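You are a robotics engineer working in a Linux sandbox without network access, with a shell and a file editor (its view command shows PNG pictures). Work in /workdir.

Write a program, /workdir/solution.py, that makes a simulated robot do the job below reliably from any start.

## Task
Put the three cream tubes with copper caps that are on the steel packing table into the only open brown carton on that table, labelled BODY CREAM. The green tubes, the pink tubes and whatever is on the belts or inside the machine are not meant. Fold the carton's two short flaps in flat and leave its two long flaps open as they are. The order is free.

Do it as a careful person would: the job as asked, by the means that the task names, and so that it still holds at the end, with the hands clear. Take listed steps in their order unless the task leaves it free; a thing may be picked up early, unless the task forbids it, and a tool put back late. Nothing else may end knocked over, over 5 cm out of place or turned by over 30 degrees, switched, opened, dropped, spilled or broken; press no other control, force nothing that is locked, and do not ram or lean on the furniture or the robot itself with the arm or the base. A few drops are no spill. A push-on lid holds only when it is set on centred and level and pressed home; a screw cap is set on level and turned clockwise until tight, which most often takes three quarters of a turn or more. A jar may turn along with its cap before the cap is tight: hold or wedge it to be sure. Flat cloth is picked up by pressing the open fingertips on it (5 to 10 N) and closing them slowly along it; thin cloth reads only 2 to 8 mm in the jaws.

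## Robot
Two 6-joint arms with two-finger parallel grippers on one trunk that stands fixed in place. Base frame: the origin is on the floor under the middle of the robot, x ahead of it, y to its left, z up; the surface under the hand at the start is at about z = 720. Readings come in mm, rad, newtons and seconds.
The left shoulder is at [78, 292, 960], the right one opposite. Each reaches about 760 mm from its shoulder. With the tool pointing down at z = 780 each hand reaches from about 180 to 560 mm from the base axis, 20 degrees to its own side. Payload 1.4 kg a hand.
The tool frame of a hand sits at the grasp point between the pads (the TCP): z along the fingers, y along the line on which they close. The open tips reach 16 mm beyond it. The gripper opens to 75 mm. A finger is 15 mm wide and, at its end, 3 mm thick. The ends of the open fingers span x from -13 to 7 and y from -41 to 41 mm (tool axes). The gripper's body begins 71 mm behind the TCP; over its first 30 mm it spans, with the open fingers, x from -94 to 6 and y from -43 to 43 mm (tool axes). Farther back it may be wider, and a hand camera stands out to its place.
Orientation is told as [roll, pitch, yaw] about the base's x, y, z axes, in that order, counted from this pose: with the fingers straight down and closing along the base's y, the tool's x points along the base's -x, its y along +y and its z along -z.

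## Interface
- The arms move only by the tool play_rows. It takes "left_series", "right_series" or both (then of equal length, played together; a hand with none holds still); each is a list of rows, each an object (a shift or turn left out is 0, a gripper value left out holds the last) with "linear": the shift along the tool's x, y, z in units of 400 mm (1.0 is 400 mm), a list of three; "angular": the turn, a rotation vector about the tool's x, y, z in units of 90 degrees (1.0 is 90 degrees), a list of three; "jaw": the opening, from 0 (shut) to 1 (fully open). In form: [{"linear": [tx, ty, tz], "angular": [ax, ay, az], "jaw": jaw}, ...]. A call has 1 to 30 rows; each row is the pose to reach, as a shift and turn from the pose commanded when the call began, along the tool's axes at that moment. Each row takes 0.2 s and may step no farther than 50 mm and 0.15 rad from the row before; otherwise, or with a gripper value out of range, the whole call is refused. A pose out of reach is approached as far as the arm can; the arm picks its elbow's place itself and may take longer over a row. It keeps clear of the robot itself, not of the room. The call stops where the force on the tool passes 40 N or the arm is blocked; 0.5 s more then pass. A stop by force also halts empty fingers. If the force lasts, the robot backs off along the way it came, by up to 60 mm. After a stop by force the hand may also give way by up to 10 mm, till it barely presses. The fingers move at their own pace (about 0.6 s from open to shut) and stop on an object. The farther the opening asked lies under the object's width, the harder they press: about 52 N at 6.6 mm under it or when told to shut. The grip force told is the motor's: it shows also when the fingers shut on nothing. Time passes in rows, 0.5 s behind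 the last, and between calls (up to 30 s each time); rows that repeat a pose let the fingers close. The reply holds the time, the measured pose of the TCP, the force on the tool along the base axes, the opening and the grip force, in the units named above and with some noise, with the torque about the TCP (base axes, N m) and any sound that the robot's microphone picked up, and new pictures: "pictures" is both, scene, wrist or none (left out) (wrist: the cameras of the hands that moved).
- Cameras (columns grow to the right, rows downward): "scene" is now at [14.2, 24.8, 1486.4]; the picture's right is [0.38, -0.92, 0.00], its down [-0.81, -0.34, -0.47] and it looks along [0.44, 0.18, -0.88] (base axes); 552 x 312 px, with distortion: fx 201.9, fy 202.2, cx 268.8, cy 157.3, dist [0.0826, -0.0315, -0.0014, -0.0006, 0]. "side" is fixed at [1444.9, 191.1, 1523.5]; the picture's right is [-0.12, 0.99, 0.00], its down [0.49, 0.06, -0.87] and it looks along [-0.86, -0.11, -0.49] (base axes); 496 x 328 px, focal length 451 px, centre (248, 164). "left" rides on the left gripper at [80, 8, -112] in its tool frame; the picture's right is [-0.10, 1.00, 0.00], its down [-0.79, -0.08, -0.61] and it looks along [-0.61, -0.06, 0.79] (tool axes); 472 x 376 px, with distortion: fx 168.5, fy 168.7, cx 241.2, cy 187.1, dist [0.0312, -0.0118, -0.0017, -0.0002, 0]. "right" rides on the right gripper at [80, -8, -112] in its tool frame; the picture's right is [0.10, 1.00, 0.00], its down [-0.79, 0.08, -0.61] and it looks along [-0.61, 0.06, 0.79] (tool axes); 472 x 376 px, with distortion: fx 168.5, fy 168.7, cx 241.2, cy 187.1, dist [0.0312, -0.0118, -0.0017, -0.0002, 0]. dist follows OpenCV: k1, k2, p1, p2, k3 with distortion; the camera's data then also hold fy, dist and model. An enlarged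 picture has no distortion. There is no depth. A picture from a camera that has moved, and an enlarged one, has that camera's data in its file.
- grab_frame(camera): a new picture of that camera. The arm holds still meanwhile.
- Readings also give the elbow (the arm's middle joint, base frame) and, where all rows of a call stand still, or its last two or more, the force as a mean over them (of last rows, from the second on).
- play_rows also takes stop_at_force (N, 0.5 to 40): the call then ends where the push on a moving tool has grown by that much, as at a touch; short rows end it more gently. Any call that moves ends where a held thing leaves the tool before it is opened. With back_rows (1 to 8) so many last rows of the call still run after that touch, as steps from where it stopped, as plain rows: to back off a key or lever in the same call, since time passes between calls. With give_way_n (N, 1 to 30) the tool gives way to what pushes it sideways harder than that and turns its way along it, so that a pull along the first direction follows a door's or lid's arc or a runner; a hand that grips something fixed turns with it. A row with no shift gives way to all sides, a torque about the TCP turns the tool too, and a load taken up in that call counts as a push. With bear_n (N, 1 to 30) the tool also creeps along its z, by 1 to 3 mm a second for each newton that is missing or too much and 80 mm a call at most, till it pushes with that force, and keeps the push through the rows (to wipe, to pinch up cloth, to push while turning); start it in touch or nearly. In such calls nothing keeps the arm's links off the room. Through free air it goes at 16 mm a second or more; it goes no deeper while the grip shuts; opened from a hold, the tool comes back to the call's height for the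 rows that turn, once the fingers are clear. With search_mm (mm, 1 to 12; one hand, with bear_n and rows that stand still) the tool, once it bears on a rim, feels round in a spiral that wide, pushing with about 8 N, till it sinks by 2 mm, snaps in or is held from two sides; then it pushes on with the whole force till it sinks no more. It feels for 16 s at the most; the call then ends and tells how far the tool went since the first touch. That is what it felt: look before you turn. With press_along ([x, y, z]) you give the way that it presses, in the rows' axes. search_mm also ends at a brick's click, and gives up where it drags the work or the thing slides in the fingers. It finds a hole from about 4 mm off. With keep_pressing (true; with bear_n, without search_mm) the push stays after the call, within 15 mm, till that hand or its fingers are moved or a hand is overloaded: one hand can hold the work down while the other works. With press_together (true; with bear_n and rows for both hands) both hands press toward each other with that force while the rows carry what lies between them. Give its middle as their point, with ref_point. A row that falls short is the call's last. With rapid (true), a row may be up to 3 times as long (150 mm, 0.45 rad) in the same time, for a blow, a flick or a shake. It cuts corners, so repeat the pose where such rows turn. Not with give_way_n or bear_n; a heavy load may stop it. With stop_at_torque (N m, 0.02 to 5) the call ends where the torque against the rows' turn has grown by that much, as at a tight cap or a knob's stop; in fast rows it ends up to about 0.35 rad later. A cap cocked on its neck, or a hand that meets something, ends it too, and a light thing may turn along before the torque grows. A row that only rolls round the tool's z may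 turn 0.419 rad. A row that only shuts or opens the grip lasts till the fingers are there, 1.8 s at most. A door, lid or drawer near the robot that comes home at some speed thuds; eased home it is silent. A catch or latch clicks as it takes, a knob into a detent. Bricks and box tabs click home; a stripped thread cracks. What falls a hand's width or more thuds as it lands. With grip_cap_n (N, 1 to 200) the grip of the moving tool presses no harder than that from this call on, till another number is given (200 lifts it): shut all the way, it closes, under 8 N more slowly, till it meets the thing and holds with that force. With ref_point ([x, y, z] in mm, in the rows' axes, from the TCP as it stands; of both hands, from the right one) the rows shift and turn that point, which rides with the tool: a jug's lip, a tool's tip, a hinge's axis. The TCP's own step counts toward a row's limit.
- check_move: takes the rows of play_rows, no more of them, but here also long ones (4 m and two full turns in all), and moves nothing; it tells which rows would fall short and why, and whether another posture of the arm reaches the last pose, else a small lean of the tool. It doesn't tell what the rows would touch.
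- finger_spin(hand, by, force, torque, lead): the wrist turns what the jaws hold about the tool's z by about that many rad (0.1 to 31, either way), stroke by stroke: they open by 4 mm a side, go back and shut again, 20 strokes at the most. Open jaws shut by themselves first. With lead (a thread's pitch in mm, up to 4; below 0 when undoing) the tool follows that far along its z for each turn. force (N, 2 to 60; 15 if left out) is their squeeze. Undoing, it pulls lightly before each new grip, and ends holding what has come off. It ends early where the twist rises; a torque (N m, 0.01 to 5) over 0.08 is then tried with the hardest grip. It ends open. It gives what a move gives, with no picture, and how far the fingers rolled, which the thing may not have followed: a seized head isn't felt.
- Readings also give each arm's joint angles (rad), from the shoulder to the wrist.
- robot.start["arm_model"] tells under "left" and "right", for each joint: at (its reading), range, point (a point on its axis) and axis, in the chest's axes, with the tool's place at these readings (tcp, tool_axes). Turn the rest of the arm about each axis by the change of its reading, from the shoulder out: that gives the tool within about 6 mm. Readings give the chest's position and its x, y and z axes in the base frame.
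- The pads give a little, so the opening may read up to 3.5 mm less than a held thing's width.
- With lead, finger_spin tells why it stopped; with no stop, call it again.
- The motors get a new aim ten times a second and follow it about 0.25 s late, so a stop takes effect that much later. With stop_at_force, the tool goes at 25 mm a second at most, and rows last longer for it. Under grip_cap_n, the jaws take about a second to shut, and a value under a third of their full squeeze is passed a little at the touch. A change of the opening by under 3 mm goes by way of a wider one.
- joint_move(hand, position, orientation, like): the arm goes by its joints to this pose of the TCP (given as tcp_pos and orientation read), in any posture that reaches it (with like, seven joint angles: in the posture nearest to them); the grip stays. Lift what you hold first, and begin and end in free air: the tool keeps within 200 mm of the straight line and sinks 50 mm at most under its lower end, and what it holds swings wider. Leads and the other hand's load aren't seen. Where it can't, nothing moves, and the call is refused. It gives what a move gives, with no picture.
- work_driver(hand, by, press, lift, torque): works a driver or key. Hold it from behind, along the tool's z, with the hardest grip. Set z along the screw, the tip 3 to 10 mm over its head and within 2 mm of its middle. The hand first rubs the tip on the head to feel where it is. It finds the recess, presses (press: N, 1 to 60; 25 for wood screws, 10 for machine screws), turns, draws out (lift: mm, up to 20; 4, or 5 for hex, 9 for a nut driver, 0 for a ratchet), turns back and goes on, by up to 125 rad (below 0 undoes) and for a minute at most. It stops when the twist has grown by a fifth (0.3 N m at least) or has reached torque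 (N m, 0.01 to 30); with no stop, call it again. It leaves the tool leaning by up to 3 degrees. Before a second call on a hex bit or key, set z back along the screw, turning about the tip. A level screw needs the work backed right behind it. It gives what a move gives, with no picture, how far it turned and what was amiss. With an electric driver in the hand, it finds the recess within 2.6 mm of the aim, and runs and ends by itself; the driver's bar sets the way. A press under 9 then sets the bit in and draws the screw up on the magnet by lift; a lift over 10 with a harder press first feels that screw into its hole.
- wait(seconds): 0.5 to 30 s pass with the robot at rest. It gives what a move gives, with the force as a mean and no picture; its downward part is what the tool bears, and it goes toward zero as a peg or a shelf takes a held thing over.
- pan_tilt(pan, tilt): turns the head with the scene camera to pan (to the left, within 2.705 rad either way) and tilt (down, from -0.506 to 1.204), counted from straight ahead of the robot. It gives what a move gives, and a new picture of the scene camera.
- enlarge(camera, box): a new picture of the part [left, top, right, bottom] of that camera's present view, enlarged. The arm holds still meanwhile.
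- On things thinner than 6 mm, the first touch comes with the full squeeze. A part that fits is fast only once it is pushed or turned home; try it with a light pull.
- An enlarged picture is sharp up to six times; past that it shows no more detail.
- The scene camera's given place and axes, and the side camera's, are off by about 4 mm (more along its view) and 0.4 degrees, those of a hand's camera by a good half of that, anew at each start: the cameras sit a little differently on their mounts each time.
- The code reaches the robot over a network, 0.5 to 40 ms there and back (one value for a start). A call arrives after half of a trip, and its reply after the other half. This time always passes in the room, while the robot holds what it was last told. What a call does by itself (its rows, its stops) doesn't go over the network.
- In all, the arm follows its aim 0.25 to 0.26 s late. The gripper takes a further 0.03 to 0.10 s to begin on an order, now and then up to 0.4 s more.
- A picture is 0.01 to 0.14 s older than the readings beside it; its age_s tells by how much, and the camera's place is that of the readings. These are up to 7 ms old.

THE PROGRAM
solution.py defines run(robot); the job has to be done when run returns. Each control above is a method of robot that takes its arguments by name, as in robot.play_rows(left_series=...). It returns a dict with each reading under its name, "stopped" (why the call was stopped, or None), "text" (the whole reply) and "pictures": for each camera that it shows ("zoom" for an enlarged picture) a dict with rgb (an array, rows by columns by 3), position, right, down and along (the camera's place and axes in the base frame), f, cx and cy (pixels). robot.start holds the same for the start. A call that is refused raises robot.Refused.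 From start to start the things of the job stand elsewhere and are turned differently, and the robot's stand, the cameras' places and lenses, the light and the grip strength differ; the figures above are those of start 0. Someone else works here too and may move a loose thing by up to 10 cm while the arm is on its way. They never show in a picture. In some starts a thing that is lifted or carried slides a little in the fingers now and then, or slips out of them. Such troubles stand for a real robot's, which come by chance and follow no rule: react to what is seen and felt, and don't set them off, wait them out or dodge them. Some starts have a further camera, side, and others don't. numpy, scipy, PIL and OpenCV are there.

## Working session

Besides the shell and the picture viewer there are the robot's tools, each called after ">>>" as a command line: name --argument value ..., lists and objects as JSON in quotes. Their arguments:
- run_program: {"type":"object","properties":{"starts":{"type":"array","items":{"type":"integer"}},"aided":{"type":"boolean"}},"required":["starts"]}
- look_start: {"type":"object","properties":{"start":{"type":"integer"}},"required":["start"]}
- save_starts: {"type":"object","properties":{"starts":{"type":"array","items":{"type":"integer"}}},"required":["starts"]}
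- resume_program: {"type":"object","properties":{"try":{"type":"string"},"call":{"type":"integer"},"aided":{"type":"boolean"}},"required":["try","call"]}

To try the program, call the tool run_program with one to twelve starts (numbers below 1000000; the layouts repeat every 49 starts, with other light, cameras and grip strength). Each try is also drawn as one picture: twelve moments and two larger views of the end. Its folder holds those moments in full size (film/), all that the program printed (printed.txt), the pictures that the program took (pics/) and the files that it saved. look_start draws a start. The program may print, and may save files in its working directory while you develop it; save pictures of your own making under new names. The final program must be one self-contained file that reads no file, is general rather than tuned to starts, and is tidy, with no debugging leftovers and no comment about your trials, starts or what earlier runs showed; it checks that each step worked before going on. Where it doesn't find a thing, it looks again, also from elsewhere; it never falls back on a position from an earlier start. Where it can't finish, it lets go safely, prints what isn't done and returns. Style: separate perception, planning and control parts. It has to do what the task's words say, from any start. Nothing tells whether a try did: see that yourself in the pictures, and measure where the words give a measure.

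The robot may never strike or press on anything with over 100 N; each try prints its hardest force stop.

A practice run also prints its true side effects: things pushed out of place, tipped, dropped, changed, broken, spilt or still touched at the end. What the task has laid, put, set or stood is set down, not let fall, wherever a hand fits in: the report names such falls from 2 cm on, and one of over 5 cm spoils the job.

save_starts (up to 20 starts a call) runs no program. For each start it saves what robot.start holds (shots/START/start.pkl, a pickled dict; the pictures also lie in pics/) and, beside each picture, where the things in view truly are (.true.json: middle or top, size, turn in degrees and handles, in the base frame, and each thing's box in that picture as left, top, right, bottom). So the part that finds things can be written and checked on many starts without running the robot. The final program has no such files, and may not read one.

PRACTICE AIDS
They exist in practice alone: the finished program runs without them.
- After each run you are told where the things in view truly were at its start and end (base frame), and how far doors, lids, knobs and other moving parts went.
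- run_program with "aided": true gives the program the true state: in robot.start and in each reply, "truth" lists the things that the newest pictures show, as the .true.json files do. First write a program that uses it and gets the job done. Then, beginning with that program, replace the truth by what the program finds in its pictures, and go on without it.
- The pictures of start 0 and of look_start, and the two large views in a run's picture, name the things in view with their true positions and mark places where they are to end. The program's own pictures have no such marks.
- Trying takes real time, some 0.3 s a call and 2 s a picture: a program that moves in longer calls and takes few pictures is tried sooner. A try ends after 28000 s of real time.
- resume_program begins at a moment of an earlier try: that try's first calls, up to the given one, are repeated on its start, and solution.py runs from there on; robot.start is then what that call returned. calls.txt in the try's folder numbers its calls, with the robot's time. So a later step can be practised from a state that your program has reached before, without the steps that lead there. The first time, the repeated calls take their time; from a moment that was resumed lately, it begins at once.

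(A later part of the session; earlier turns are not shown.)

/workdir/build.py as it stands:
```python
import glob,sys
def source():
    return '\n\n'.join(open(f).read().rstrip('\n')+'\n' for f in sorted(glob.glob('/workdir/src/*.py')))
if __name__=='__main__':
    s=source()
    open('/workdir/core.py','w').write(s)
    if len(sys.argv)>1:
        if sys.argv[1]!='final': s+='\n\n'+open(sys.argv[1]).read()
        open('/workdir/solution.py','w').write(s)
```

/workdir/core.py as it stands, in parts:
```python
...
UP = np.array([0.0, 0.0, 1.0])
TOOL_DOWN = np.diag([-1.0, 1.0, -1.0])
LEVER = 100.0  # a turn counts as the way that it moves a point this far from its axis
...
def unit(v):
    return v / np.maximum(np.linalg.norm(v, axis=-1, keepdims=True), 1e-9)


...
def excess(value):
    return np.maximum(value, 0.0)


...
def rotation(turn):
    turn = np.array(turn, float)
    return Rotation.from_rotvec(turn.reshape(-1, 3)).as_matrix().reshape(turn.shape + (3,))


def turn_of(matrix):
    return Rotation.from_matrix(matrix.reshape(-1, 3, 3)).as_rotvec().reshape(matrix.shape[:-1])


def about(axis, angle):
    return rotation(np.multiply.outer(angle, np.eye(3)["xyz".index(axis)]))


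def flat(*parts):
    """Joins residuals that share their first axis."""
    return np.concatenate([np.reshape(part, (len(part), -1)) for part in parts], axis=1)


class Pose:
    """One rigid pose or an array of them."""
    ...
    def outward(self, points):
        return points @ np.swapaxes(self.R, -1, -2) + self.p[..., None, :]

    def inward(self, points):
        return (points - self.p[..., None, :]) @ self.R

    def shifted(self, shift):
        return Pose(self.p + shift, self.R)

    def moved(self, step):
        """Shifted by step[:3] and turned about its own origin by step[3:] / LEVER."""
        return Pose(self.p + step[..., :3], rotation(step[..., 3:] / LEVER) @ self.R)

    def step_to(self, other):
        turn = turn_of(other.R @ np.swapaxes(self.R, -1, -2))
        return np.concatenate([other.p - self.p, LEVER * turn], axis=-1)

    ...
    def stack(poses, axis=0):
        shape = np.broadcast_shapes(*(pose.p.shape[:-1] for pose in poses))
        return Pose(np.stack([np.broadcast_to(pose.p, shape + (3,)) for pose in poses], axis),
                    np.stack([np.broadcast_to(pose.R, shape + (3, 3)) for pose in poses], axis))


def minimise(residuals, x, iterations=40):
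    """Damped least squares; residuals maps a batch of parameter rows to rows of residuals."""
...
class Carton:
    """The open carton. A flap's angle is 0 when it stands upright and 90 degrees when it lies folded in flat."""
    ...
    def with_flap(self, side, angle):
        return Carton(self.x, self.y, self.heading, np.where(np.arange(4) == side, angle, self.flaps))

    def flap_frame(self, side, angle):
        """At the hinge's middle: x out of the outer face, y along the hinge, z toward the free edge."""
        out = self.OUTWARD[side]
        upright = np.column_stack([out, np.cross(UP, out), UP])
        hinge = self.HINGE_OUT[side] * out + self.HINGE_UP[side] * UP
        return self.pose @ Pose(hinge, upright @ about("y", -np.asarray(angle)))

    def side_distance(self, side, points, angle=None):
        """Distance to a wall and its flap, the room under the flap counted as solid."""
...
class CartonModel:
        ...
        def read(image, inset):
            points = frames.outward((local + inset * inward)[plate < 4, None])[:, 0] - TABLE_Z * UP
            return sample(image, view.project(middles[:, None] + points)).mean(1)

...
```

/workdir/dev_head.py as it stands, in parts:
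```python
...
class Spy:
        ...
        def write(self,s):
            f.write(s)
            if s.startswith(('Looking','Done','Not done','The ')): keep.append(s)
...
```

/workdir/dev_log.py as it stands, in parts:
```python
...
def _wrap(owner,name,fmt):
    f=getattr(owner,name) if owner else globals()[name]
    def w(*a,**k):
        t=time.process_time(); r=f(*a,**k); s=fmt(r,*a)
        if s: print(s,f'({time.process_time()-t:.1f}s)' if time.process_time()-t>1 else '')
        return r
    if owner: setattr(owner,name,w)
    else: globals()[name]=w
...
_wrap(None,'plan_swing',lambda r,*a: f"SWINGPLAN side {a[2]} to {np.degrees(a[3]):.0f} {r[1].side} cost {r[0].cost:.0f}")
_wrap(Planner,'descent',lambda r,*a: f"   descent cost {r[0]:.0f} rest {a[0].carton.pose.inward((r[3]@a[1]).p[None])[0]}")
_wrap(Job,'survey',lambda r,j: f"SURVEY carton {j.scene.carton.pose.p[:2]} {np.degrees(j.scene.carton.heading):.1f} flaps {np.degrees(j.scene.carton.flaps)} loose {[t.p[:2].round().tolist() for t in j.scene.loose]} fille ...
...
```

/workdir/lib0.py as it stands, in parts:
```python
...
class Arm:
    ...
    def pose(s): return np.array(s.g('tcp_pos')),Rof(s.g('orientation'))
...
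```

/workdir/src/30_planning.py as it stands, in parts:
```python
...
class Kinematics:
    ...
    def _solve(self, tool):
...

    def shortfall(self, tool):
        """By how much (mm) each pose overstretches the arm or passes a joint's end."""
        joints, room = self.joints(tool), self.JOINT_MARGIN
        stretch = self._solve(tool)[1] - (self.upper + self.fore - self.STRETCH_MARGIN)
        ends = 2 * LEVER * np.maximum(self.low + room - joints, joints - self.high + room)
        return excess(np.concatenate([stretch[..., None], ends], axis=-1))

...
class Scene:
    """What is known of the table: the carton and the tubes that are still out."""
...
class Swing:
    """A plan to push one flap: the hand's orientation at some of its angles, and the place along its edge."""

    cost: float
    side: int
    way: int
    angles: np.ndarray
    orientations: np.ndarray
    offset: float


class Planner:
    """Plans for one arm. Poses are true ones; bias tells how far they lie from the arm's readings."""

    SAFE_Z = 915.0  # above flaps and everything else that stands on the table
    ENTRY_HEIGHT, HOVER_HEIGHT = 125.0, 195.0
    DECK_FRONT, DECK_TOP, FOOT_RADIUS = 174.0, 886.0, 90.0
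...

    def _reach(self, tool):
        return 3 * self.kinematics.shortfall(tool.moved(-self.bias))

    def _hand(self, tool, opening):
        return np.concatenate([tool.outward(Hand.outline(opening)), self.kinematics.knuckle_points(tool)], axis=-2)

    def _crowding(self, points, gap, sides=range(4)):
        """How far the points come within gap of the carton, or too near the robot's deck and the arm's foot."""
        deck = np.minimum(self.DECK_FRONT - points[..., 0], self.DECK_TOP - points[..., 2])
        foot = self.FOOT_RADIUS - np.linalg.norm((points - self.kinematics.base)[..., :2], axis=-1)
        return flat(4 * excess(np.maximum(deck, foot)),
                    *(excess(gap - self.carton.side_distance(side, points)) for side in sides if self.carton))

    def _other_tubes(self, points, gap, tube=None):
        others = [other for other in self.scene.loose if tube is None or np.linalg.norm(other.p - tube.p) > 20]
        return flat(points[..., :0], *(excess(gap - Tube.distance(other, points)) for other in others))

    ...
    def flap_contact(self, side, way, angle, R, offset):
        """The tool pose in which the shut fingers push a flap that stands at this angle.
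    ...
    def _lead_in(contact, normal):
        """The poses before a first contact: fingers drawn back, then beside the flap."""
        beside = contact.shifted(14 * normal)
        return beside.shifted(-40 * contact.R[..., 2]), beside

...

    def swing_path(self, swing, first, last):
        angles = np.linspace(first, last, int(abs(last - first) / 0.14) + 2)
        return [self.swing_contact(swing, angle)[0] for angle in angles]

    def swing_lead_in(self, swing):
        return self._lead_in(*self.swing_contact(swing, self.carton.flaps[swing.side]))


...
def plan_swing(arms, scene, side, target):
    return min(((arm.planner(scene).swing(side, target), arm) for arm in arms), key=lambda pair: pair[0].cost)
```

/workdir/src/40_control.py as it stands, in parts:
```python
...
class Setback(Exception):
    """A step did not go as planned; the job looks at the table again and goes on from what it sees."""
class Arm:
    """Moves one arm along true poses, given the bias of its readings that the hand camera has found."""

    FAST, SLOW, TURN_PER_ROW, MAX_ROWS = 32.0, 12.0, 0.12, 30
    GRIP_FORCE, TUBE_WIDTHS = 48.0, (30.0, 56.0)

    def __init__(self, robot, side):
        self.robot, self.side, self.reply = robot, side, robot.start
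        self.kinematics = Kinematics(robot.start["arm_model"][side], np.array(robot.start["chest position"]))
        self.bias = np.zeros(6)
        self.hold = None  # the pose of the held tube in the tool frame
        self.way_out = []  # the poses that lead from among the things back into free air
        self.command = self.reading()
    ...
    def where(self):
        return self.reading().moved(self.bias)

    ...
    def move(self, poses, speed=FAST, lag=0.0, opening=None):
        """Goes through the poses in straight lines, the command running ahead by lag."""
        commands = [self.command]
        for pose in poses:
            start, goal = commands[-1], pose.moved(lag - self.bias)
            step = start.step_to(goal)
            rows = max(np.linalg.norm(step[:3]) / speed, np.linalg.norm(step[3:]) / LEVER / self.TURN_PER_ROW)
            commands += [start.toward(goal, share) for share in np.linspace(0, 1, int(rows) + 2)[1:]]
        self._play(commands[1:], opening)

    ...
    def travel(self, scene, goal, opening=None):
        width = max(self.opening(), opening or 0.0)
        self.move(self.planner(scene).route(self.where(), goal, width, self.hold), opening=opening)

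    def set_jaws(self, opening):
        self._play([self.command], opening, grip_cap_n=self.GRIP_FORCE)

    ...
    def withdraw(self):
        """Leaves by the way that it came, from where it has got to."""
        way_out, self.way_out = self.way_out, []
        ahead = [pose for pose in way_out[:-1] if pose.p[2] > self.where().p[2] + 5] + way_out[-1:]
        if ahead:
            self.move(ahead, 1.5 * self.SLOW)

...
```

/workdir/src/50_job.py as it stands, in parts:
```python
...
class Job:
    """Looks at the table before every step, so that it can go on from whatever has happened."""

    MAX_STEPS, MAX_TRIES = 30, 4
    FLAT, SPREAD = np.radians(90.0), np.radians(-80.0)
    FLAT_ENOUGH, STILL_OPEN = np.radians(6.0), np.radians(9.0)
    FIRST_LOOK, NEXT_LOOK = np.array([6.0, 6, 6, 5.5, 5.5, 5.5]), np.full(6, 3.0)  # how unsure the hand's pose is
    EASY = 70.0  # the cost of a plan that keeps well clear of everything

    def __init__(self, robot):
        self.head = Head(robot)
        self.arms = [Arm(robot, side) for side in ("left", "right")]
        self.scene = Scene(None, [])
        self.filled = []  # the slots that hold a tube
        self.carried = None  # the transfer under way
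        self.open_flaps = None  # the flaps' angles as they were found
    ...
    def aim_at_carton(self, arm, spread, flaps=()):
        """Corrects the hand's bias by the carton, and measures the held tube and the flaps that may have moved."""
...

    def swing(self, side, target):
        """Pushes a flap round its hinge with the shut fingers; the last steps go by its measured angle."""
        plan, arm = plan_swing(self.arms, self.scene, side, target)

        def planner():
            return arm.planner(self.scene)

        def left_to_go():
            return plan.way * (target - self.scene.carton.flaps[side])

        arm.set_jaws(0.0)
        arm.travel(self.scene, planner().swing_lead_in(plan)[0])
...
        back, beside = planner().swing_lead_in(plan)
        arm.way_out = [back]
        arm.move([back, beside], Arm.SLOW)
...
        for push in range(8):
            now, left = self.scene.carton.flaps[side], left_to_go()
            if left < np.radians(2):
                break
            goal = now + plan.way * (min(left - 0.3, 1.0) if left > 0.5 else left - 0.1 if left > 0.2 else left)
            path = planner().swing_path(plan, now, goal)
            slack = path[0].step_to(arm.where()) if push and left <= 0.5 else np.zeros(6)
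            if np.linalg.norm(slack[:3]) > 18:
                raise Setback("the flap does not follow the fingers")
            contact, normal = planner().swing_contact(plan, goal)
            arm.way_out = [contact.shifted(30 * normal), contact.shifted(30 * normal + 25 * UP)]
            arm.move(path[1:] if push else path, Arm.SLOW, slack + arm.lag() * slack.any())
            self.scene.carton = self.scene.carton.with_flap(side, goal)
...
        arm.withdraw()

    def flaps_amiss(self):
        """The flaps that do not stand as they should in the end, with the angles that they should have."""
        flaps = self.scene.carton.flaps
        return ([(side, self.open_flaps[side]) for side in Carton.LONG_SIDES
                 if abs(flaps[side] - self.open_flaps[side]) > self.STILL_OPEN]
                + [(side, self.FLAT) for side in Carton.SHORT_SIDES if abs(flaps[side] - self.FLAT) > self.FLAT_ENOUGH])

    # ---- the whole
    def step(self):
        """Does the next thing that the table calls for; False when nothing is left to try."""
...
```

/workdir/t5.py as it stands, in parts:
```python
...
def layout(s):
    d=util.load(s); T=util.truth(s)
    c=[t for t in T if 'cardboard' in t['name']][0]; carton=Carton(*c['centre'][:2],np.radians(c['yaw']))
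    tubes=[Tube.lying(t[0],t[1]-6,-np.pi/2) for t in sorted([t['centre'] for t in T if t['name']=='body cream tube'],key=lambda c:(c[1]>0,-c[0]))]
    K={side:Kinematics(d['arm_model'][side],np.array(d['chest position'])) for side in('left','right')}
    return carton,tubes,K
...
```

```bash
cd /workdir && python3 - <<'E'
p='/workdir/src/30_planning.py'; s=open(p).read()
def rep(a,b):
    global s
    assert s.count(a)==1,(a,s.count(a)); s=s.replace(a,b)
rep('''    def shortfall(self, tool):
        """By how much (mm) each pose overstretches the arm or passes a joint's end."""
        joints, room = self.joints(tool), self.JOINT_MARGIN
        stretch = self._solve(tool)[1] - (self.upper + self.fore - self.STRETCH_MARGIN)
''','''    def shortfall(self, tool, spare=0.0):
        """By how much (mm) each pose overstretches the arm or passes a joint's end."""
        joints, room = self.joints(tool), self.JOINT_MARGIN
        stretch = self._solve(tool)[1] + self.STRETCH_MARGIN + spare - (self.upper + self.fore)
''')
rep('''    def _reach(self, tool):
        return 3 * self.kinematics.shortfall(tool.moved(-self.bias))
''','''    def _reach(self, tool, spare=0.0):
        return 3 * self.kinematics.shortfall(tool.moved(-self.bias), spare)
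''')
rep('''    orientations: np.ndarray
    offset: float
''','''    orientations: np.ndarray
    offset: float

    def orientation(self, angle):
        index = np.interp(self.way * angle, self.way * self.angles, np.arange(len(self.angles)))
        low = min(int(index), len(self.angles) - 2)
        turn = turn_of(self.orientations[low + 1] @ self.orientations[low].T)
        return rotation((index - low) * turn) @ self.orientations[low]
''')
old=s[s.index("    def swing(self, side, target):"):s.index("    def swing_path")]
new='''    def _swing(self, side, way, angles, guess, offset, stiffness):
        """Improves on the guessed orientations of the hand; stiffness holds the first of them near its guess."""
        frames = self.carton.flap_frame(side, angles)
        others = [other for other in range(4) if other != side]

        def orientations(x):
            return rotation(x[:, 1:].reshape(len(x), -1, 3) / LEVER) @ guess

        def residuals(x):
            R = orientations(x)
            tool, stand_off, normal = self.flap_contact(side, way, angles, R, x[:, :1])
            poses = Pose.stack([*self._lead_in(tool[:, 0], normal[:, 0]), *(tool[:, i] for i in range(len(angles))),
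                                tool[:, -1].shifted(30 * normal[:, -1])], axis=1)
            hand = self._hand(poses, 0.0)
            far = np.linalg.norm(hand - poses.p[..., None, :], axis=-1) > 40
            on_flap = np.abs(frames.inward(hand[:, 2:-1]) - [0, 0, Carton.FLAP / 2])
            plate = np.linalg.norm(excess(on_flap - [0, Carton.HALF_FLAP[side], Carton.FLAP / 2]), axis=-1)
            wall = self.carton.side_distance(side, hand, np.pi)
            return flat(0.6 * self._reach(poses), 0.12 * self._reach(tool[:, -1], 16.0),
                        0.6 * self._crowding(hand, 18, others), self._other_tubes(hand, 15),
                        0.6 * excess(12 - plate) * far[:, 2:-1], 0.6 * excess(12 - wall), 3 * stand_off,
                        15 * excess(stand_off - np.radians(45)), 0.05 * x[:, 0], excess(np.abs(x[:, 0]) - 38),
                        7 * np.diff(R, axis=1), 0.01 * x[:, 1:], stiffness * x[:, 1:4], 5 * R[:, -1, :2, 2])

        x, cost = minimise(residuals, np.r_[offset, np.zeros(3 * len(angles))])
        return Swing(cost, side, way, angles, orientations(x[None])[0], x[0])

    def _swing_angles(self, side, target):
        now = self.carton.flaps[side]
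        return np.linspace(now, target, int(abs(target - now) / np.radians(25)) + 2)

    def swing(self, side, target):
        """The cheapest way found to push a flap to the target angle."""
        angles = self._swing_angles(side, target)
        to_edge = self.carton.flap_frame(side, angles[0]).outward(Carton.FLAP * UP[None])[0] - self.kinematics.base
        azimuth, lean = np.arctan2(to_edge[1], to_edge[0]), np.interp(np.hypot(*to_edge[:2]), [400, 660], [0.1, 0.7])
        guesses = about("z", azimuth) @ about("y", -lean) @ about("z", np.array([-1.4, 0.0, 1.4])) @ TOOL_DOWN
        return min((self._swing(side, 1 if target > angles[0] else -1, angles, guess, 0.0, 0.0) for guess in guesses),
                   key=lambda plan: plan.cost)

    def adapt_swing(self, swing):
        """The same swing for the present bias of the hand and angle of the flap."""
        angles = self._swing_angles(swing.side, swing.angles[-1])
        guess = np.array([swing.orientation(angle) for angle in angles])
        return self._swing(swing.side, swing.way, angles, guess, swing.offset, 0.1)

    def swing_contact(self, swing, angle):
        """The tool pose of a planned swing at any flap angle, and the direction out of the contact."""
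        tool, _, normal = self.flap_contact(swing.side, swing.way, angle, swing.orientation(angle), swing.offset)
        return tool, normal

'''
s=s.replace(old,new); open(p,'w').write(s)

p='/workdir/src/40_control.py'; s=open(p).read()
rep('''            step = start.step_to(goal)
            rows = max(np.linalg.norm(step[:3]) / speed, np.linalg.norm(step[3:]) / LEVER / self.TURN_PER_ROW)
''','''            step, swing = start.step_to(goal), np.ptp(self.kinematics.joints(Pose.stack([start, goal]))[:, :2], axis=0)
            rows = max(max(np.linalg.norm(step[:3]), self.ARM_LENGTH * swing.max()) / speed,
                       np.linalg.norm(step[3:]) / LEVER / self.TURN_PER_ROW)
''')
rep('''        """Goes through the poses in straight lines, the command running ahead by lag."""''',
'''        """Goes through the poses in straight lines, the command running ahead by lag.

        It slows down where the shoulder has far to turn, as the joints would get out of step there."""''')
rep('''    GRIP_FORCE, TUBE_WIDTHS''','''    ARM_LENGTH = 400.0
    GRIP_FORCE, TUBE_WIDTHS''')
open(p,'w').write(s)

p='/workdir/src/50_job.py'; s=open(p).read()
old=s[s.index("    def swing(self, side, target):"):s.index("    def flaps_amiss")]
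new='''    def swing(self, side, target):
        """Pushes a flap round its hinge with the shut fingers, in ever smaller steps."""
        plan, arm = plan_swing(self.arms, self.scene, side, target)
        if plan.cost > self.HOPELESS:
            raise Setback("no hand gets at the flap")
        arm.set_jaws(0.0)
        arm.travel(self.scene, arm.planner(self.scene).swing_lead_in(plan)[0])
        self.aim_at_carton(arm, self.FIRST_LOOK, [side])
        if self.left_to_swing(plan) < self.ON_TARGET:
            return
        plan = arm.planner(self.scene).adapt_swing(plan)
        back, beside = arm.planner(self.scene).swing_lead_in(plan)
        arm.way_out = [back]
        arm.move([back, beside], Arm.SLOW)
        self.aim_at_carton(arm, self.NEXT_LOOK, [side])
        for count in range(8):
            if self.left_to_swing(plan) < self.ON_TARGET or not self.push_flap(arm, plan, touching=count > 0):
                break
            self.aim_at_carton(arm, self.NEXT_LOOK, [side])
        arm.withdraw()

    def left_to_swing(self, plan):
        return plan.way * (plan.angles[-1] - self.scene.carton.flaps[plan.side])

    def push_flap(self, arm, plan, touching):
        """One step of a swing. The last ones start from where the fingers are, by the flap's measured angle.

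        Does nothing and returns False if the fingers are already farther on than that angle allows."""
        planner, now, left = arm.planner(self.scene), self.scene.carton.flaps[plan.side], self.left_to_swing(plan)
        goal = now + plan.way * (min(left - 0.3, 1.0) if left > 0.5 else left - 0.1 if left > 0.2 else left)
        path, lag = planner.swing_path(plan, now, goal), 0.0
        contact, normal = planner.swing_contact(plan, goal)
        if touching and left <= 0.5:
            slack = path[0].step_to(arm.where())
            if np.linalg.norm(slack[:3]) > 18 or slack[:3] @ normal < -6:
                return False
            lag = slack + arm.lag()
        arm.way_out = [contact.shifted(30 * normal), contact.shifted(30 * normal + 25 * UP)]
        arm.move(path[1:] if touching else path, Arm.SLOW, lag)
        self.scene.carton = self.scene.carton.with_flap(plan.side, goal)
        return True

'''
s=s.replace(old,new)
rep('''    FLAT_ENOUGH, STILL_OPEN = np.radians(6.0), np.radians(9.0)''','''    ON_TARGET, FLAT_ENOUGH, STILL_OPEN = np.radians(2.0), np.radians(6.0), np.radians(9.0)''')
rep('''    EASY = 70.0  # the cost of a plan that keeps well clear of everything''','''    EASY, HOPELESS = 70.0, 450.0  # the costs of plans that keep clear of everything, and of plans that do not fit''')
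open(p,'w').write(s)
E
python3 build.py; cat > t8.py <<'E'
from t5 import *
for s in [int(a) for a in sys.argv[1:]]:
    carton,tubes,K=layout(s); out=[]
    for side in(0,1):
        c=carton.with_flap(1-side,np.pi/2) 
        P={a:Planner(K[a],np.zeros(6),Scene(c,[])) for a in K}
        w,a=min(((P[a].swing(side,np.pi/2),a) for a in K),key=lambda p:p[0].cost)
        def d(P,w):
            tool,so,_=P.flap_contact(side,w.way,w.angles,w.orientations,w.offset); hp=P._hand(tool,0); sp=P.kinematics._solve(tool.moved(-P.bias))[1]
            return f"c={w.cost:.0f} so={np.degrees(so).max():.0f} clr={min(round(P.carton.side_distance(k,hp).min()) for k in range(4) if k!=side)} span={sp.max():.0f}/{sp[-1]:.0f}"
        away=unit((c.pose.p-K[a].base)*[1,1,0]); Q=Planner(K[a],np.r_[-11*away+[0,0,-4],0,0,0],Scene(c,[])); w2=Q.adapt_swing(w)
        out.append(f"{a[0]} {d(P[a],w)} -> {d(Q,w2)} turn {np.degrees(np.linalg.norm(turn_of(w2.orientations[0]@w.orientations[0].T))):.0f}")
    print(s,' | '.join(out),flush=True)
E
export OMP_NUM_THREADS=1 OPENBLAS_NUM_THREADS=1; (python3 t8.py 0 6 7 8 10 13 15 16 > a.out & python3 t8.py 19 20 23 24 29 40 45 48 > b.out; wait); cat a.out b.out
```

```text
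0 l c=3 so=24 clr=18 span=418/418 -> c=3 so=24 clr=18 span=427/427 turn 0 | l c=100 so=75 clr=27 span=506/436 -> c=117 so=78 clr=18 span=506/448 turn 3
6 l c=136 so=80 clr=18 span=506/437 -> c=158 so=83 clr=16 span=506/449 turn 4 | l c=3 so=22 clr=25 span=490/490 -> c=3 so=22 clr=29 span=490/490 turn 1
7 l c=4 so=23 clr=46 span=499/490 -> c=4 so=23 clr=39 span=500/490 turn 2 | r c=3 so=22 clr=23 span=490/490 -> c=3 so=22 clr=26 span=490/490 turn 1
8 r c=3 so=22 clr=49 span=490/490 -> c=3 so=22 clr=53 span=490/490 turn 1 | r c=16 so=45 clr=18 span=497/490 -> c=18 so=46 clr=18 span=499/490 turn 5
10 r c=3 so=22 clr=36 span=490/490 -> c=3 so=21 clr=40 span=490/490 turn 1 | l c=12 so=48 clr=44 span=487/424 -> c=13 so=49 clr=43 span=491/441 turn 4
13 l c=2 so=21 clr=60 span=379/348 -> c=2 so=21 clr=60 span=389/360 turn 0 | l c=3 so=24 clr=39 span=460/382 -> c=2 so=24 clr=38 span=464/394 turn 1
15 l c=14 so=48 clr=18 span=493/454 -> c=16 so=49 clr=18 span=496/462 turn 3 | l c=3 so=23 clr=30 span=408/408 -> c=2 so=22 clr=30 span=418/418 turn 1
16 l c=3 so=21 clr=53 span=477/477 -> c=2 so=21 clr=52 span=491/490 turn 1 | r c=4 so=20 clr=45 span=490/490 -> c=4 so=19 clr=41 span=491/491 turn 1
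19 r c=77 so=64 clr=17 span=506/492 -> c=99 so=68 clr=15 span=506/494 turn 4 | l c=3 so=25 clr=18 span=391/391 -> c=3 so=25 clr=18 span=398/398 turn 1
20 r c=37 so=57 clr=18 span=505/479 -> c=37 so=58 clr=18 span=506/490 turn 4 | r c=3 so=23 clr=25 span=442/442 -> c=3 so=23 clr=25 span=452/452 turn 0
23 l c=30 so=56 clr=19 span=490/446 -> c=34 so=59 clr=18 span=500/458 turn 3 | r c=3 so=23 clr=26 span=490/490 -> c=3 so=22 clr=29 span=490/490 turn 1
24 l c=10 so=27 clr=18 span=497/490 -> c=11 so=28 clr=18 span=497/491 turn 3 | r c=3 so=22 clr=18 span=490/490 -> c=3 so=22 clr=19 span=490/490 turn 1
29 l c=3 so=23 clr=45 span=489/449 -> c=3 so=23 clr=46 span=490/460 turn 2 | l c=2 so=21 clr=59 span=470/441 -> c=2 so=21 clr=60 span=482/456 turn 0
40 l c=3 so=23 clr=21 span=463/463 -> c=3 so=23 clr=21 span=474/474 turn 0 | l c=73 so=69 clr=17 span=505/491 -> c=102 so=74 clr=14 span=505/491 turn 3
45 r c=3 so=22 clr=29 span=490/490 -> c=3 so=22 clr=33 span=490/490 turn 1 | l c=56 so=65 clr=16 span=496/437 -> c=65 so=67 clr=16 span=505/448 turn 5
48 l c=112 so=76 clr=20 span=506/427 -> c=129 so=79 clr=17 span=506/439 turn 3 | l c=3 so=23 clr=21 span=474/474 -> c=3 so=23 clr=20 span=486/486 turn 0
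```

```bash
cd /workdir && python3 - <<'E'
p='/workdir/dev_log.py'; s=open(p).read()
s=s.replace("_wrap(Planner,'descent'","_wrap(Planner,'adapt_swing',lambda r,*a: f\"   adapted cost {r.cost:.0f}\")\n_wrap(Job,'push_flap',lambda r,*a: '' if r else '   PUSH REFUSED')\n_wrap(Planner,'descent'")
open(p,'w').write(s)
E
python3 build.py dev_log.py
```

```text
(no output)
```

>>> run_program --starts '[65,56,64,73,86,89,68]' --aided true

```text
start 65: the program ran to its end; ended at 318 s after 146 calls; force stops 0; side effects: none; picture: runs/019_start65/film.png
truly, at the start (base frame, mm): body cream tube middle [430.0, 304.0, 730.0], turned 0.0 degrees; cardboard carton middle [529.0, 83.0, 777.0], turned 88.0 degrees; body cream tube middle [370.0, -257.0, 730.0], turned 0.0 degrees; body cream tube middle [510.0, -256.0, 730.0], turned 0.0 degrees; left carton flap middle [524.0, -30.0, 859.0], turned to -35.0 degrees (shut 90.0, open 0.0); right carton flap middle [534.0, 196.0, 859.0], turned to -35.0 degrees (shut 90.0, open 0.0); back carton flap middle [440.0, 86.0, 862.0], turned to -35.0 degrees (shut 90.0, open 0.0); tube cap middle [338.0, 627.0, 740.0], turned 178.0 degrees; foot balm tube middle [340.0, 706.0, 730.0], turned 178.0 degrees; tube cap middle [370.0, -336.0, 740.0], turned 0.0 degrees; foot balm tube middle [410.0, 704.0, 730.0], turned -6.0 degrees; tube cap middle [430.0, 225.0, 740.0], turned 0.0 degrees; front carton flap middle [618.0, 79.0, 862.0], turned to -35.0 degrees (shut 90.0, open 0.0); tube cap middle [538.0, 629.0, 755.0], turned 90.0 degrees
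truly, at the end (base frame, mm): body cream tube middle [500.0, 91.0, 736.0], turned 7.0 degrees; cardboard carton middle [528.0, 82.0, 777.0], turned 88.0 degrees; body cream tube middle [556.0, 83.0, 736.0], turned 6.0 degrees; body cream tube middle [528.0, 98.0, 755.0], turned -4.0 degrees; left carton flap middle [525.0, 22.0, 831.0], turned to 91.5 degrees (shut 90.0, open 0.0); right carton flap middle [530.0, 142.0, 832.0], turned to 89.8 degrees (shut 90.0, open 0.0); tube cap middle [338.0, 627.0, 740.0], turned 178.0 degrees; lot card middle [335.0, -660.0, 721.0], turned -90.0 degrees; foot balm tube middle [340.0, 706.0, 730.0], turned 178.0 degrees; rubber stamp middle [470.0, -630.0, 759.0], turned -85.0 degrees; foot balm tube middle [410.0, 704.0, 730.0], turned -6.0 degrees; ink pad middle [460.0, -745.0, 728.0], turned -90.0 degrees; tube cap middle [418.0, 783.0, 740.0], turned -6.0 degrees; tube cap middle [538.0, 629.0, 755.0], turned 90.0 degrees
truly, parts that move: left carton flap turns from 90 (shut) to 0 (open) degrees: -35 at the start, -90 to 91.5 on the way, 91.5 at the end; right carton flap turns from 90 (shut) to 0 (open) degrees: -35 at the start, -35 to 90 on the way, 89.8 at the end; back carton flap turns from 90 (shut) to 0 (open) degrees: -35 at the start, -35 to -34.9 on the way, -34.9 at the end; front carton flap turns from 90 (shut) to 0 (open) degrees: -35 at the start, -35 to -34.9 on the way, -34.9 at the end; front folder spindle knob turns from 0 (shut) to 180 (open) degrees: 0 at the start, 0 to 0 on the way, 0 at the end; carton belt button slides from 0 (shut) to 4 (open) mm: -0 at the start, -0 to -0 on the way, -0 at the end; tray belt button slides from 0 (shut) to 4 (open) mm: -0 at the start, -0 to -0 on the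 way, -0 at the end; front carton flap turns from 90 (shut) to 0 (open) degrees: -35 at the start, -35 to -35 on the way, -35 at the end
Done: three tubes packed and both short flaps folded in.

start 56: the program ran to its end; ended at 305 s after 142 calls; force stops 0; side effects: none; picture: runs/019_start56/film.png
truly, at the start (base frame, mm): body cream tube middle [480.0, 304.0, 730.0], turned 0.0 degrees; cardboard carton middle [538.0, 25.0, 777.0], turned 66.0 degrees; body cream tube middle [420.0, -256.0, 730.0], turned 0.0 degrees; body cream tube middle [560.0, -256.0, 730.0], turned 0.0 degrees; left carton flap middle [493.0, -78.0, 859.0], turned to -35.0 degrees (shut 90.0, open 0.0); right carton flap middle [583.0, 128.0, 859.0], turned to -35.0 degrees (shut 90.0, open 0.0); back carton flap middle [457.0, 61.0, 862.0], turned to -35.0 degrees (shut 90.0, open 0.0); tube cap middle [480.0, 225.0, 740.0], turned 0.0 degrees; tube cap middle [420.0, -336.0, 740.0], turned 0.0 degrees; front carton flap middle [619.0, -11.0, 862.0], turned to -35.0 degrees (shut 90.0, open 0.0)
truly, at the end (base frame, mm): body cream tube middle [576.0, 18.0, 736.0], turned -26.0 degrees; cardboard carton middle [538.0, 25.0, 777.0], turned 66.0 degrees; body cream tube middle [543.0, 41.0, 754.0], turned -21.0 degrees; body cream tube middle [526.0, 31.0, 736.0], turned -22.0 degrees; left carton flap middle [514.0, -30.0, 831.0], turned to 90.4 degrees (shut 90.0, open 0.0); right carton flap middle [562.0, 80.0, 833.0], turned to 87.6 degrees (shut 90.0, open 0.0); tube cap middle [387.0, 627.0, 740.0], turned 178.0 degrees; lot card middle [385.0, -660.0, 721.0], turned -90.0 degrees; foot balm tube middle [390.0, 706.0, 730.0], turned 178.0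 degrees; foot balm tube middle [459.0, 704.0, 730.0], turned -6.0 degrees; rubber stamp middle [520.0, -630.0, 759.0], turned -85.0 degrees
truly, parts that move: left carton flap turns from 90 (shut) to 0 (open) degrees: -35 at the start, -87.3 to 90.4 on the way, 90.4 at the end; right carton flap turns from 90 (shut) to 0 (open) degrees: -35 at the start, -35 to 87.8 on the way, 87.6 at the end; back carton flap turns from 90 (shut) to 0 (open) degrees: -35 at the start, -35 to -34.9 on the way, -34.9 at the end; front carton flap turns from 90 (shut) to 0 (open) degrees: -35 at the start, -35 to -34.9 on the way, -34.9 at the end; carton belt button slides from 0 (shut) to 4 (open) mm: -0 at the start, -0 to -0 on the way, -0 at the end; tray belt button slides from 0 (shut) to 4 (open) mm: -0 at the start, -0 to -0 on the way, -0 at the end; belt speed switch turns from -40 (shut) to 40 (open) degrees: -40 at the start, -40 to -40 on the way, -40 at the end; tube belt button slides from 0 (shut) to 4 (open) mm: -0 at the start, -0 to -0 on the way, -0 at the end
Done: three tubes packed and both short flaps folded in.

start 64: the program ran to its end; ended at 305 s after 146 calls; force stops 0; side effects: none; picture: runs/019_start64/film.png
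truly, at the start (base frame, mm): body cream tube middle [430.0, 404.0, 730.0], turned 0.0 degrees; cardboard carton middle [496.0, 160.0, 777.0], turned 29.0 degrees; body cream tube middle [370.0, -156.0, 730.0], turned 0.0 degrees; body cream tube middle [510.0, -156.0, 730.0], turned 0.0 degrees; left carton flap middle [398.0, 105.0, 859.0], turned to -35.0 degrees (shut 90.0, open 0.0); right carton flap middle [594.0, 215.0, 859.0], turned to -35.0 degrees (shut 90.0, open 0.0); tube cap middle [370.0, -236.0, 740.0], turned 0.0 degrees; tube cap middle [510.0, -235.0, 740.0], turned 0.0 degrees; back carton flap middle [453.0, 237.0, 862.0], turned to -35.0 degrees (shut 90.0, open 0.0); rubber stamp middle [470.0, -530.0, 759.0], turned -85.0 degrees; carton belt button middle [630.0, -445.0, 791.0], slid to -0.0 (shut 0.0, open 4.0); lot card middle [335.0, -560.0, 721.0], turned -90.0 degrees; tube cap middle [430.0, 325.0, 740.0], turned 0.0 degrees; tray belt button middle [630.0, -505.0, 791.0], slid to -0.0 (shut 0.0, open 4.0); front carton flap middle [539.0, 83.0, 862.0], turned to -35.0 degrees (shut 90.0, open 0.0); tube belt button middle [630.0, -565.0, 791.0], slid to -0.0 (shut 0.0, open 4.0)
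truly, at the end (base frame, mm): body cream tube middle [522.0, 129.0, 736.0], turned -61.0 degrees; cardboard carton middle [496.0, 160.0, 777.0], turned 29.0 degrees; body cream tube middle [477.0, 184.0, 736.0], turned 116.0 degrees; body cream tube middle [502.0, 165.0, 753.0], turned -56.0 degrees; left carton flap middle [444.0, 130.0, 832.0], turned to 89.8 degrees (shut 90.0, open 0.0); right carton flap middle [549.0, 189.0, 832.0], turned to 89.8 degrees (shut 90.0, open 0.0); lot card middle [335.0, -560.0, 721.0], turned -90.0 degrees; tube cap middle [337.0, 727.0, 740.0], turned 178.0 degrees; rubber stamp middle [470.0, -530.0, 759.0], turned -85.0 degrees; ink pad middle [460.0, -645.0, 728.0], turned -90.0 degrees; back carton flap middle [453.0, 237.0, 862.0], turned to -34.9 degrees (shut 90.0, open 0.0); foot balm tube middle [340.0, 806.0, 730.0], turned 178.0 degrees
truly, parts that move: left carton flap turns from 90 (shut) to 0 (open) degrees: -35 at the start, -78.9 to 89.9 on the way, 89.8 at the end; right carton flap turns from 90 (shut) to 0 (open) degrees: -35 at the start, -35 to 89.8 on the way, 89.8 at the end; back carton flap turns from 90 (shut) to 0 (open) degrees: -35 at the start, -35 to -34.9 on the way, -34.9 at the end; carton belt button slides from 0 (shut) to 4 (open) mm: -0 at the start, -0 to -0 on the way, -0 at the end; tray belt button slides from 0 (shut) to 4 (open) mm: -0 at the start, -0 to -0 on the way, -0 at the end; front carton flap turns from 90 (shut) to 0 (open) degrees: -35 at the start, -35 to -34.9 on the way, -34.9 at the end; tube belt button slides from 0 (shut) to 4 (open) mm: -0 at the start, -0 to -0 on the way, -0 at the end; belt speed switch turns from -40 (shut) to 40 (open) degrees: -40 at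 the start, -40 to -40 on the way, -40 at the end
Done: three tubes packed and both short flaps folded in.

start 73: the program ran to its end; ended at 332 s after 157 calls; force stops 0; side effects: none; picture: runs/019_start73/film.png
truly, at the start (base frame, mm): body cream tube middle [580.0, 304.0, 730.0], turned 0.0 degrees; cardboard carton middle [560.0, 2.0, 777.0], turned 44.0 degrees; body cream tube middle [520.0, -257.0, 730.0], turned 0.0 degrees; body cream tube middle [660.0, -256.0, 730.0], turned 0.0 degrees; left carton flap middle [479.0, -77.0, 859.0], turned to -35.0 degrees (shut 90.0, open 0.0); right carton flap middle [641.0, 81.0, 859.0], turned to -35.0 degrees (shut 90.0, open 0.0); back carton flap middle [498.0, 65.0, 862.0], turned to -35.0 degrees (shut 90.0, open 0.0); tube cap middle [488.0, 627.0, 740.0], turned 178.0 degrees; front carton flap middle [622.0, -62.0, 862.0], turned to -35.0 degrees (shut 90.0, open 0.0); foot balm tube middle [490.0, 706.0, 730.0], turned 178.0 degrees
truly, at the end (base frame, mm): body cream tube middle [592.0, -33.0, 744.0], turned 133.0 degrees; cardboard carton middle [561.0, 1.0, 777.0], turned 44.0 degrees; body cream tube middle [566.0, -3.0, 736.0], turned -46.0 degrees; body cream tube middle [571.0, 15.0, 754.0], turned -44.0 degrees; left carton flap middle [518.0, -41.0, 831.0], turned to 90.1 degrees (shut 90.0, open 0.0); right carton flap middle [604.0, 43.0, 833.0], turned to 87.3 degrees (shut 90.0, open 0.0); tube cap middle [488.0, 627.0, 740.0], turned 178.0 degrees; lot card middle [485.0, -660.0, 721.0], turned -90.0 degrees; foot balm tube middle [490.0, 706.0, 730.0], turned 178.0 degrees
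truly, parts that move: left carton flap turns from 90 (shut) to 0 (open) degrees: -35 at the start, -76.3 to 90.1 on the way, 90.1 at the end; right carton flap turns from 90 (shut) to 0 (open) degrees: -35 at the start, -35 to 87.4 on the way, 87.3 at the end; back carton flap turns from 90 (shut) to 0 (open) degrees: -35 at the start, -35.1 to -35 on the way, -35 at the end; front carton flap turns from 90 (shut) to 0 (open) degrees: -35 at the start, -35 to -34.6 on the way, -34.6 at the end; carton belt button slides from 0 (shut) to 4 (open) mm: -0 at the start, -0 to -0 on the way, -0 at the end; tray belt button slides from 0 (shut) to 4 (open) mm: -0 at the start, -0 to -0 on the way, -0 at the end; belt speed switch turns from -40 (shut) to 40 (open) degrees: -40 at the start, -40 to -40 on the way, -40 at the end; tube belt button slides from 0 (shut) to 4 (open) mm: -0 at the start, -0 to -0 on the way, -0 at the end
Looking again: the tube did not get down into the carton
Done: three tubes packed and both short flaps folded in.

start 86: the program ran to its end; ended at 573 s after 271 calls; force stops 0; side effects: none; picture: runs/019_start86/film.png
truly, at the start (base frame, mm): body cream tube middle [430.0, 304.0, 730.0], turned 0.0 degrees; cardboard carton middle [428.0, 99.0, 777.0], turned 91.0 degrees; body cream tube middle [370.0, -257.0, 730.0], turned 0.0 degrees; body cream tube middle [510.0, -256.0, 730.0], turned 0.0 degrees; left carton flap middle [429.0, -14.0, 859.0], turned to -35.0 degrees (shut 90.0, open 0.0); right carton flap middle [427.0, 212.0, 859.0], turned to -35.0 degrees (shut 90.0, open 0.0); back carton flap middle [339.0, 98.0, 862.0], turned to -35.0 degrees (shut 90.0, open 0.0); front carton flap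 middle [517.0, 100.0, 862.0], turned to -35.0 degrees (shut 90.0, open 0.0); tube cap middle [430.0, 225.0, 740.0], turned 0.0 degrees; tube cap middle [370.0, -336.0, 740.0], turned 0.0 degrees; tube cap middle [510.0, -335.0, 740.0], turned 0.0 degrees
truly, at the end (base frame, mm): body cream tube middle [430.0, 304.0, 730.0], turned 0.0 degrees; cardboard carton middle [430.0, 100.0, 777.0], turned 90.0 degrees; body cream tube middle [457.0, 105.0, 736.0], turned -1.0 degrees; body cream tube middle [399.0, 106.0, 736.0], turned -2.0 degrees; left carton flap middle [430.0, 40.0, 831.0], turned to 90.4 degrees (shut 90.0, open 0.0); right carton flap middle [430.0, 160.0, 831.0], turned to 91.2 degrees (shut 90.0, open 0.0); tube cap middle [338.0, 627.0, 740.0], turned 178.0 degrees; lot card middle [335.0, -660.0, 721.0], turned -90.0 degrees; foot balm tube middle [340.0, 706.0, 730.0], turned 178.0 degrees; rubber stamp middle [470.0, -630.0, 759.0], turned -85.0 degrees; foot balm tube middle [410.0, 704.0, 730.0], turned -6.0 degrees; tube cap middle [418.0, 783.0, 740.0], turned -6.0 degrees; tube cap middle [538.0, 629.0, 755.0], turned 90.0 degrees; ink pad middle [460.0, -745.0, 728.0], turned -90.0 degrees
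truly, parts that move: left carton flap turns from 90 (shut) to 0 (open) degrees: -35 at the start, -80.5 to 90.4 on the way, 90.4 at the end; right carton flap turns from 90 (shut) to 0 (open) degrees: -35 at the start, -79.6 to 91.3 on the way, 91.2 at the end; back carton flap turns from 90 (shut) to 0 (open) degrees: -35 at the start, -35 to -34.9 on the way, -34.9 at the end; front carton flap turns from 90 (shut) to 0 (open) degrees: -35 at the start, -35 to -34.8 on the way, -34.8 at the end; carton belt button slides from 0 (shut) to 4 (open) mm: -0 at the start, -0 to -0 on the way, -0 at the end; tray belt button slides from 0 (shut) to 4 (open) mm: -0 at the start, -0 to -0 on the way, -0 at the end; belt speed switch turns from -40 (shut) to 40 (open) degrees: -40 at the start, -40 to -40 on the way, -40 at the end; tube belt button slides from 0 (shut) to 4 (open) mm: -0 at the start, -0 to -0 on the way, -0 at the end
Looking again: the tube is not where it was
Looking again: the tube is not where it was
Looking again: the tube is not where it was
Looking again: the tube is not where it was
Not done: 1 of the tubes are not known to be in the carton

start 89: the program ran to its end; ended at 310 s after 137 calls; force stops 0; side effects: none; picture: runs/019_start89/film.png
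truly, at the start (base frame, mm): body cream tube middle [380.0, 304.0, 730.0], turned 0.0 degrees; cardboard carton middle [480.0, -17.0, 777.0], turned -179.0 degrees; body cream tube middle [320.0, -256.0, 730.0], turned 0.0 degrees; body cream tube middle [460.0, -256.0, 730.0], turned 0.0 degrees; left carton flap middle [593.0, -14.0, 859.0], turned to -35.0 degrees (shut 90.0, open 0.0); right carton flap middle [367.0, -20.0, 859.0], turned to -35.0 degrees (shut 90.0, open 0.0); back carton flap middle [482.0, -106.0, 862.0], turned to -35.0 degrees (shut 90.0, open 0.0); front carton flap middle [478.0, 72.0, 862.0], turned to -35.0 degrees (shut 90.0, open 0.0); tube cap middle [380.0, 225.0, 740.0], turned 0.0 degrees; tube cap middle [320.0, -336.0, 740.0], turned 0.0 degrees; tube cap middle [460.0, -335.0, 740.0], turned 0.0 degrees
truly, at the end (base frame, mm): body cream tube middle [497.0, -20.0, 756.0], turned -91.0 degrees; cardboard carton middle [481.0, -17.0, 777.0], turned -178.0 degrees; body cream tube middle [490.0, 10.0, 736.0], turned -82.0 degrees; body cream tube middle [487.0, -40.0, 736.0], turned -88.0 degrees; left carton flap middle [541.0, -16.0, 832.0], turned to 89.2 degrees (shut 90.0, open 0.0); right carton flap middle [420.0, -19.0, 833.0], turned to 86.8 degrees (shut 90.0, open 0.0); tube cap middle [288.0, 627.0, 740.0], turned 178.0 degrees; lot card middle [285.0, -660.0, 721.0], turned -90.0 degrees; foot balm tube middle [290.0, 706.0, 730.0], turned 178.0 degrees; rubber stamp middle [420.0, -630.0, 759.0], turned -85.0 degrees; foot balm tube middle [360.0, 704.0, 730.0], turned -6.0 degrees; tube cap middle [488.0, 629.0, 755.0], turned 90.0 degrees; ink pad middle [410.0, -745.0, 728.0], turned -90.0 degrees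; tube cap middle [368.0, 783.0, 740.0], turned -6.0 degrees; carton belt button middle [580.0, -545.0, 791.0], slid to -0.0 (shut 0.0, open 4.0); tube cap middle [489.0, 730.0, 755.0], turned 90.0 degrees
truly, parts that move: left carton flap turns from 90 (shut) to 0 (open) degrees: -35 at the start, -35 to 89.2 on the way, 89.2 at the end; right carton flap turns from 90 (shut) to 0 (open) degrees: -35 at the start, -55.7 to 86.9 on the way, 86.8 at the end; back carton flap turns from 90 (shut) to 0 (open) degrees: -35 at the start, -35 to -34.9 on the way, -34.9 at the end; front carton flap turns from 90 (shut) to 0 (open) degrees: -35 at the start, -35 to -34.9 on the way, -34.9 at the end; carton belt button slides from 0 (shut) to 4 (open) mm: -0 at the start, -0 to -0 on the way, -0 at the end; tray belt button slides from 0 (shut) to 4 (open) mm: -0 at the start, -0 to -0 on the way, -0 at the end; belt speed switch turns from -40 (shut) to 40 (open) degrees: -40 at the start, -40 to -40 on the way, -40 at the end; front carton flap turns from 90 (shut) to 0 (open) degrees: -34.9 at the start, -34.9 to -34.9 on the way, -34.9 at the end
Looking again: the tube slipped out of the right hand
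Done: three tubes packed and both short flaps folded in.

start 68: the program ran to its end; ended at 353 s after 168 calls; force stops 0; side effects: none; picture: runs/019_start68/film.png
truly, at the start (base frame, mm): body cream tube middle [480.0, 404.0, 730.0], turned 0.0 degrees; cardboard carton middle [492.0, 144.0, 777.0], turned -16.0 degrees; body cream tube middle [420.0, -156.0, 730.0], turned 0.0 degrees; body cream tube middle [560.0, -156.0, 730.0], turned 0.0 degrees; left carton flap middle [384.0, 175.0, 859.0], turned to -35.0 degrees (shut 90.0, open 0.0); right carton flap middle [600.0, 113.0, 859.0], turned to -35.0 degrees (shut 90.0, open 0.0); tube cap middle [420.0, -236.0, 740.0], turned 0.0 degrees; tube cap middle [560.0, -235.0, 740.0], turned 0.0 degrees; back carton flap middle [516.0, 229.0, 862.0], turned to -35.0 degrees (shut 90.0, open 0.0); rubber stamp middle [520.0, -530.0, 759.0], turned -85.0 degrees; front carton flap middle [468.0, 59.0, 862.0], turned to -35.0 degrees (shut 90.0, open 0.0); lot card middle [385.0, -560.0, 721.0], turned -90.0 degrees; carton belt button middle [680.0, -445.0, 791.0], slid to -0.0 (shut 0.0, open 4.0); tube cap middle [480.0, 325.0, 740.0], turned 0.0 degrees; tray belt button middle [680.0, -505.0, 791.0], slid to -0.0 (shut 0.0, open 4.0); ink pad middle [510.0, -645.0, 728.0], turned -90.0 degrees
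truly, at the end (base frame, mm): body cream tube middle [488.0, 110.0, 736.0], turned -113.0 degrees; cardboard carton middle [489.0, 144.0, 777.0], turned -17.0 degrees; body cream tube middle [489.0, 158.0, 746.0], turned 62.0 degrees; body cream tube middle [498.0, 188.0, 736.0], turned 77.0 degrees; left carton flap middle [432.0, 161.0, 833.0], turned to 86.6 degrees (shut 90.0, open 0.0); right carton flap middle [547.0, 126.0, 830.0], turned to 93.3 degrees (shut 90.0, open 0.0); lot card middle [385.0, -560.0, 721.0], turned -90.0 degrees; tube cap middle [387.0, 727.0, 740.0], turned 178.0 degrees; rubber stamp middle [520.0, -530.0, 759.0], turned -85.0 degrees; ink pad middle [510.0, -645.0, 728.0], turned -90.0 degrees; foot balm tube middle [390.0, 806.0, 730.0], turned 178.0 degrees
truly, parts that move: left carton flap turns from 90 (shut) to 0 (open) degrees: -35 at the start, -79.7 to 86.9 on the way, 86.6 at the end; right carton flap turns from 90 (shut) to 0 (open) degrees: -35 at the start, -51.2 to 93.3 on the way, 93.3 at the end; back carton flap turns from 90 (shut) to 0 (open) degrees: -35 at the start, -35 to -34.9 on the way, -34.9 at the end; front carton flap turns from 90 (shut) to 0 (open) degrees: -35 at the start, -55.7 to -34.9 on the way, -35.9 at the end; carton belt button slides from 0 (shut) to 4 (open) mm: -0 at the start, -0 to -0 on the way, -0 at the end; tray belt button slides from 0 (shut) to 4 (open) mm: -0 at the start, -0 to -0 on the way, -0 at the end; tube belt button slides from 0 (shut) to 4 (open) mm: -0 at the start, -0 to -0 on the way, -0 at the end; belt speed switch turns from -40 (shut) to 40 (open) degrees: -40 at the start, -40 to -40 on the way, -40 at the end
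Done: three tubes packed and both short flaps folded in.
```

```bash
cd /workdir; grep -n -B3 "Looking again" runs/019_start86/trace.txt | cut -c1-170 | grep -v TRUE; grep PLAN runs/019_start86/trace.txt | grep -v SWING | cut -c1-170| head -12
```

```text
174-      pick left t=309.5 p=[426.3 286.9 778.4] lag=[-1.5 -0.4 -3.6] o=59.9  
176-   #55 tube [424.9 302.3] -90.5 bias [-1.1  2.4 -2.3  2.8  0.8 -2.9] sup 0.75/8 
177:Looking again: the tube is not where it was
--
197-      pick left t=360.1 p=[427.5 286.9 780.6] lag=[-2.5 -0.5 -5.9] o=59.9  
199-   #66 tube [425.2 302. ] -90.6 bias [-1.3  2.6 -2.3  3.   0.9 -2.6] sup 0.82/10 
200:Looking again: the tube is not where it was
--
274-      pick left t=457.5 p=[424.  288.9 775.5] lag=[ 0.3 -1.  -1.3] o=59.7  
276-   #94 tube [424.5 298.8] -89.8 bias [-2.3  1.4 -3.   1.8  1.6 -1.6] sup 0.96/14 
277:Looking again: the tube is not where it was
--
288-      pick left t=476.0 p=[425.4 288.4 776.6] lag=[-1.2 -0.7 -2.3] o=59.7  
290-   #98 tube [424.5 298.9] -89.8 bias [-1.7  1.5 -3.   1.8  1.1 -1.7] sup 0.89/10 
291:Looking again: the tube is not where it was
PLAN total 502 flaps [-36.  -35.3] left cost 440 tube [424.1 299.1] flip False place 41 pitch -24 tilt -0 Slot(lane=-34.0, lift=0.0) end 0 (54.7s)
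PLAN total 444 flaps [-80.  -35.3] left cost 440 tube [424.1 299.1] flip False place 41 pitch -24 tilt -0 Slot(lane=-34.0, lift=0.0) end 0 (43.7s)
PLAN total 71 flaps [-36. -80.] right cost 49 tube [ 363.4 -259.6] flip True place -16 pitch -4 tilt -0 Slot(lane=34.0, lift=0.0) end 1 (44.6s)
PLAN total 110 flaps [-35.6 -80.7] right cost 60 tube [ 502.6 -258.8] flip False place 44 pitch 12 tilt 1 Slot(lane=-34.0, lift=0.0) end 0 (33.8s)
PLAN total 14 flaps [-80.  -80.7] right cost 10 tube [ 363.4 -259.6] flip False place 43 pitch 4 tilt 0 Slot(lane=-34.0, lift=0.0) end 0 (22.2s)
PLAN total 14 flaps [-80.1 -82.1] right cost 10 tube [ 502.6 -258.9] flip False place 43 pitch 4 tilt 0 Slot(lane=-34.0, lift=0.0) end 0 (19.1s)
PLAN total 4 flaps [-80.3 -82.7] right cost 4 tube [ 363.4 -259.5] flip False place 37 pitch -1 tilt 5 Slot(lane=34.0, lift=0.0) end 0 (8.2s)
PLAN total 2 flaps [-80.3 -82.9] left cost 2 tube [424.8 302.4] flip False place 15 pitch -5 tilt -0 Slot(lane=0.0, lift=16.0) end 0 (4.5s)
PLAN total 2 flaps [-80.4 -83. ] left cost 2 tube [425.1 302.2] flip False place 15 pitch -5 tilt -0 Slot(lane=0.0, lift=16.0) end 0 (3.1s)
PLAN total 326 flaps [-80.4  92. ] left cost 326 tube [423.8 299.6] flip False place -6 pitch -20 tilt 6 Slot(lane=0.0, lift=16.0) end 0 (4.4s)
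PLAN total 4 flaps [-80.4 -80. ] left cost 4 tube [423.8 299.6] flip False place 11 pitch -10 tilt -0 Slot(lane=0.0, lift=16.0) end 1 (3.2s)
PLAN total 5 flaps [-80.  -78.9] left cost 5 tube [424.2 299. ] flip False place 10 pitch -13 tilt 0 Slot(lane=0.0, lift=16.0) end 0 (4.3s)
```

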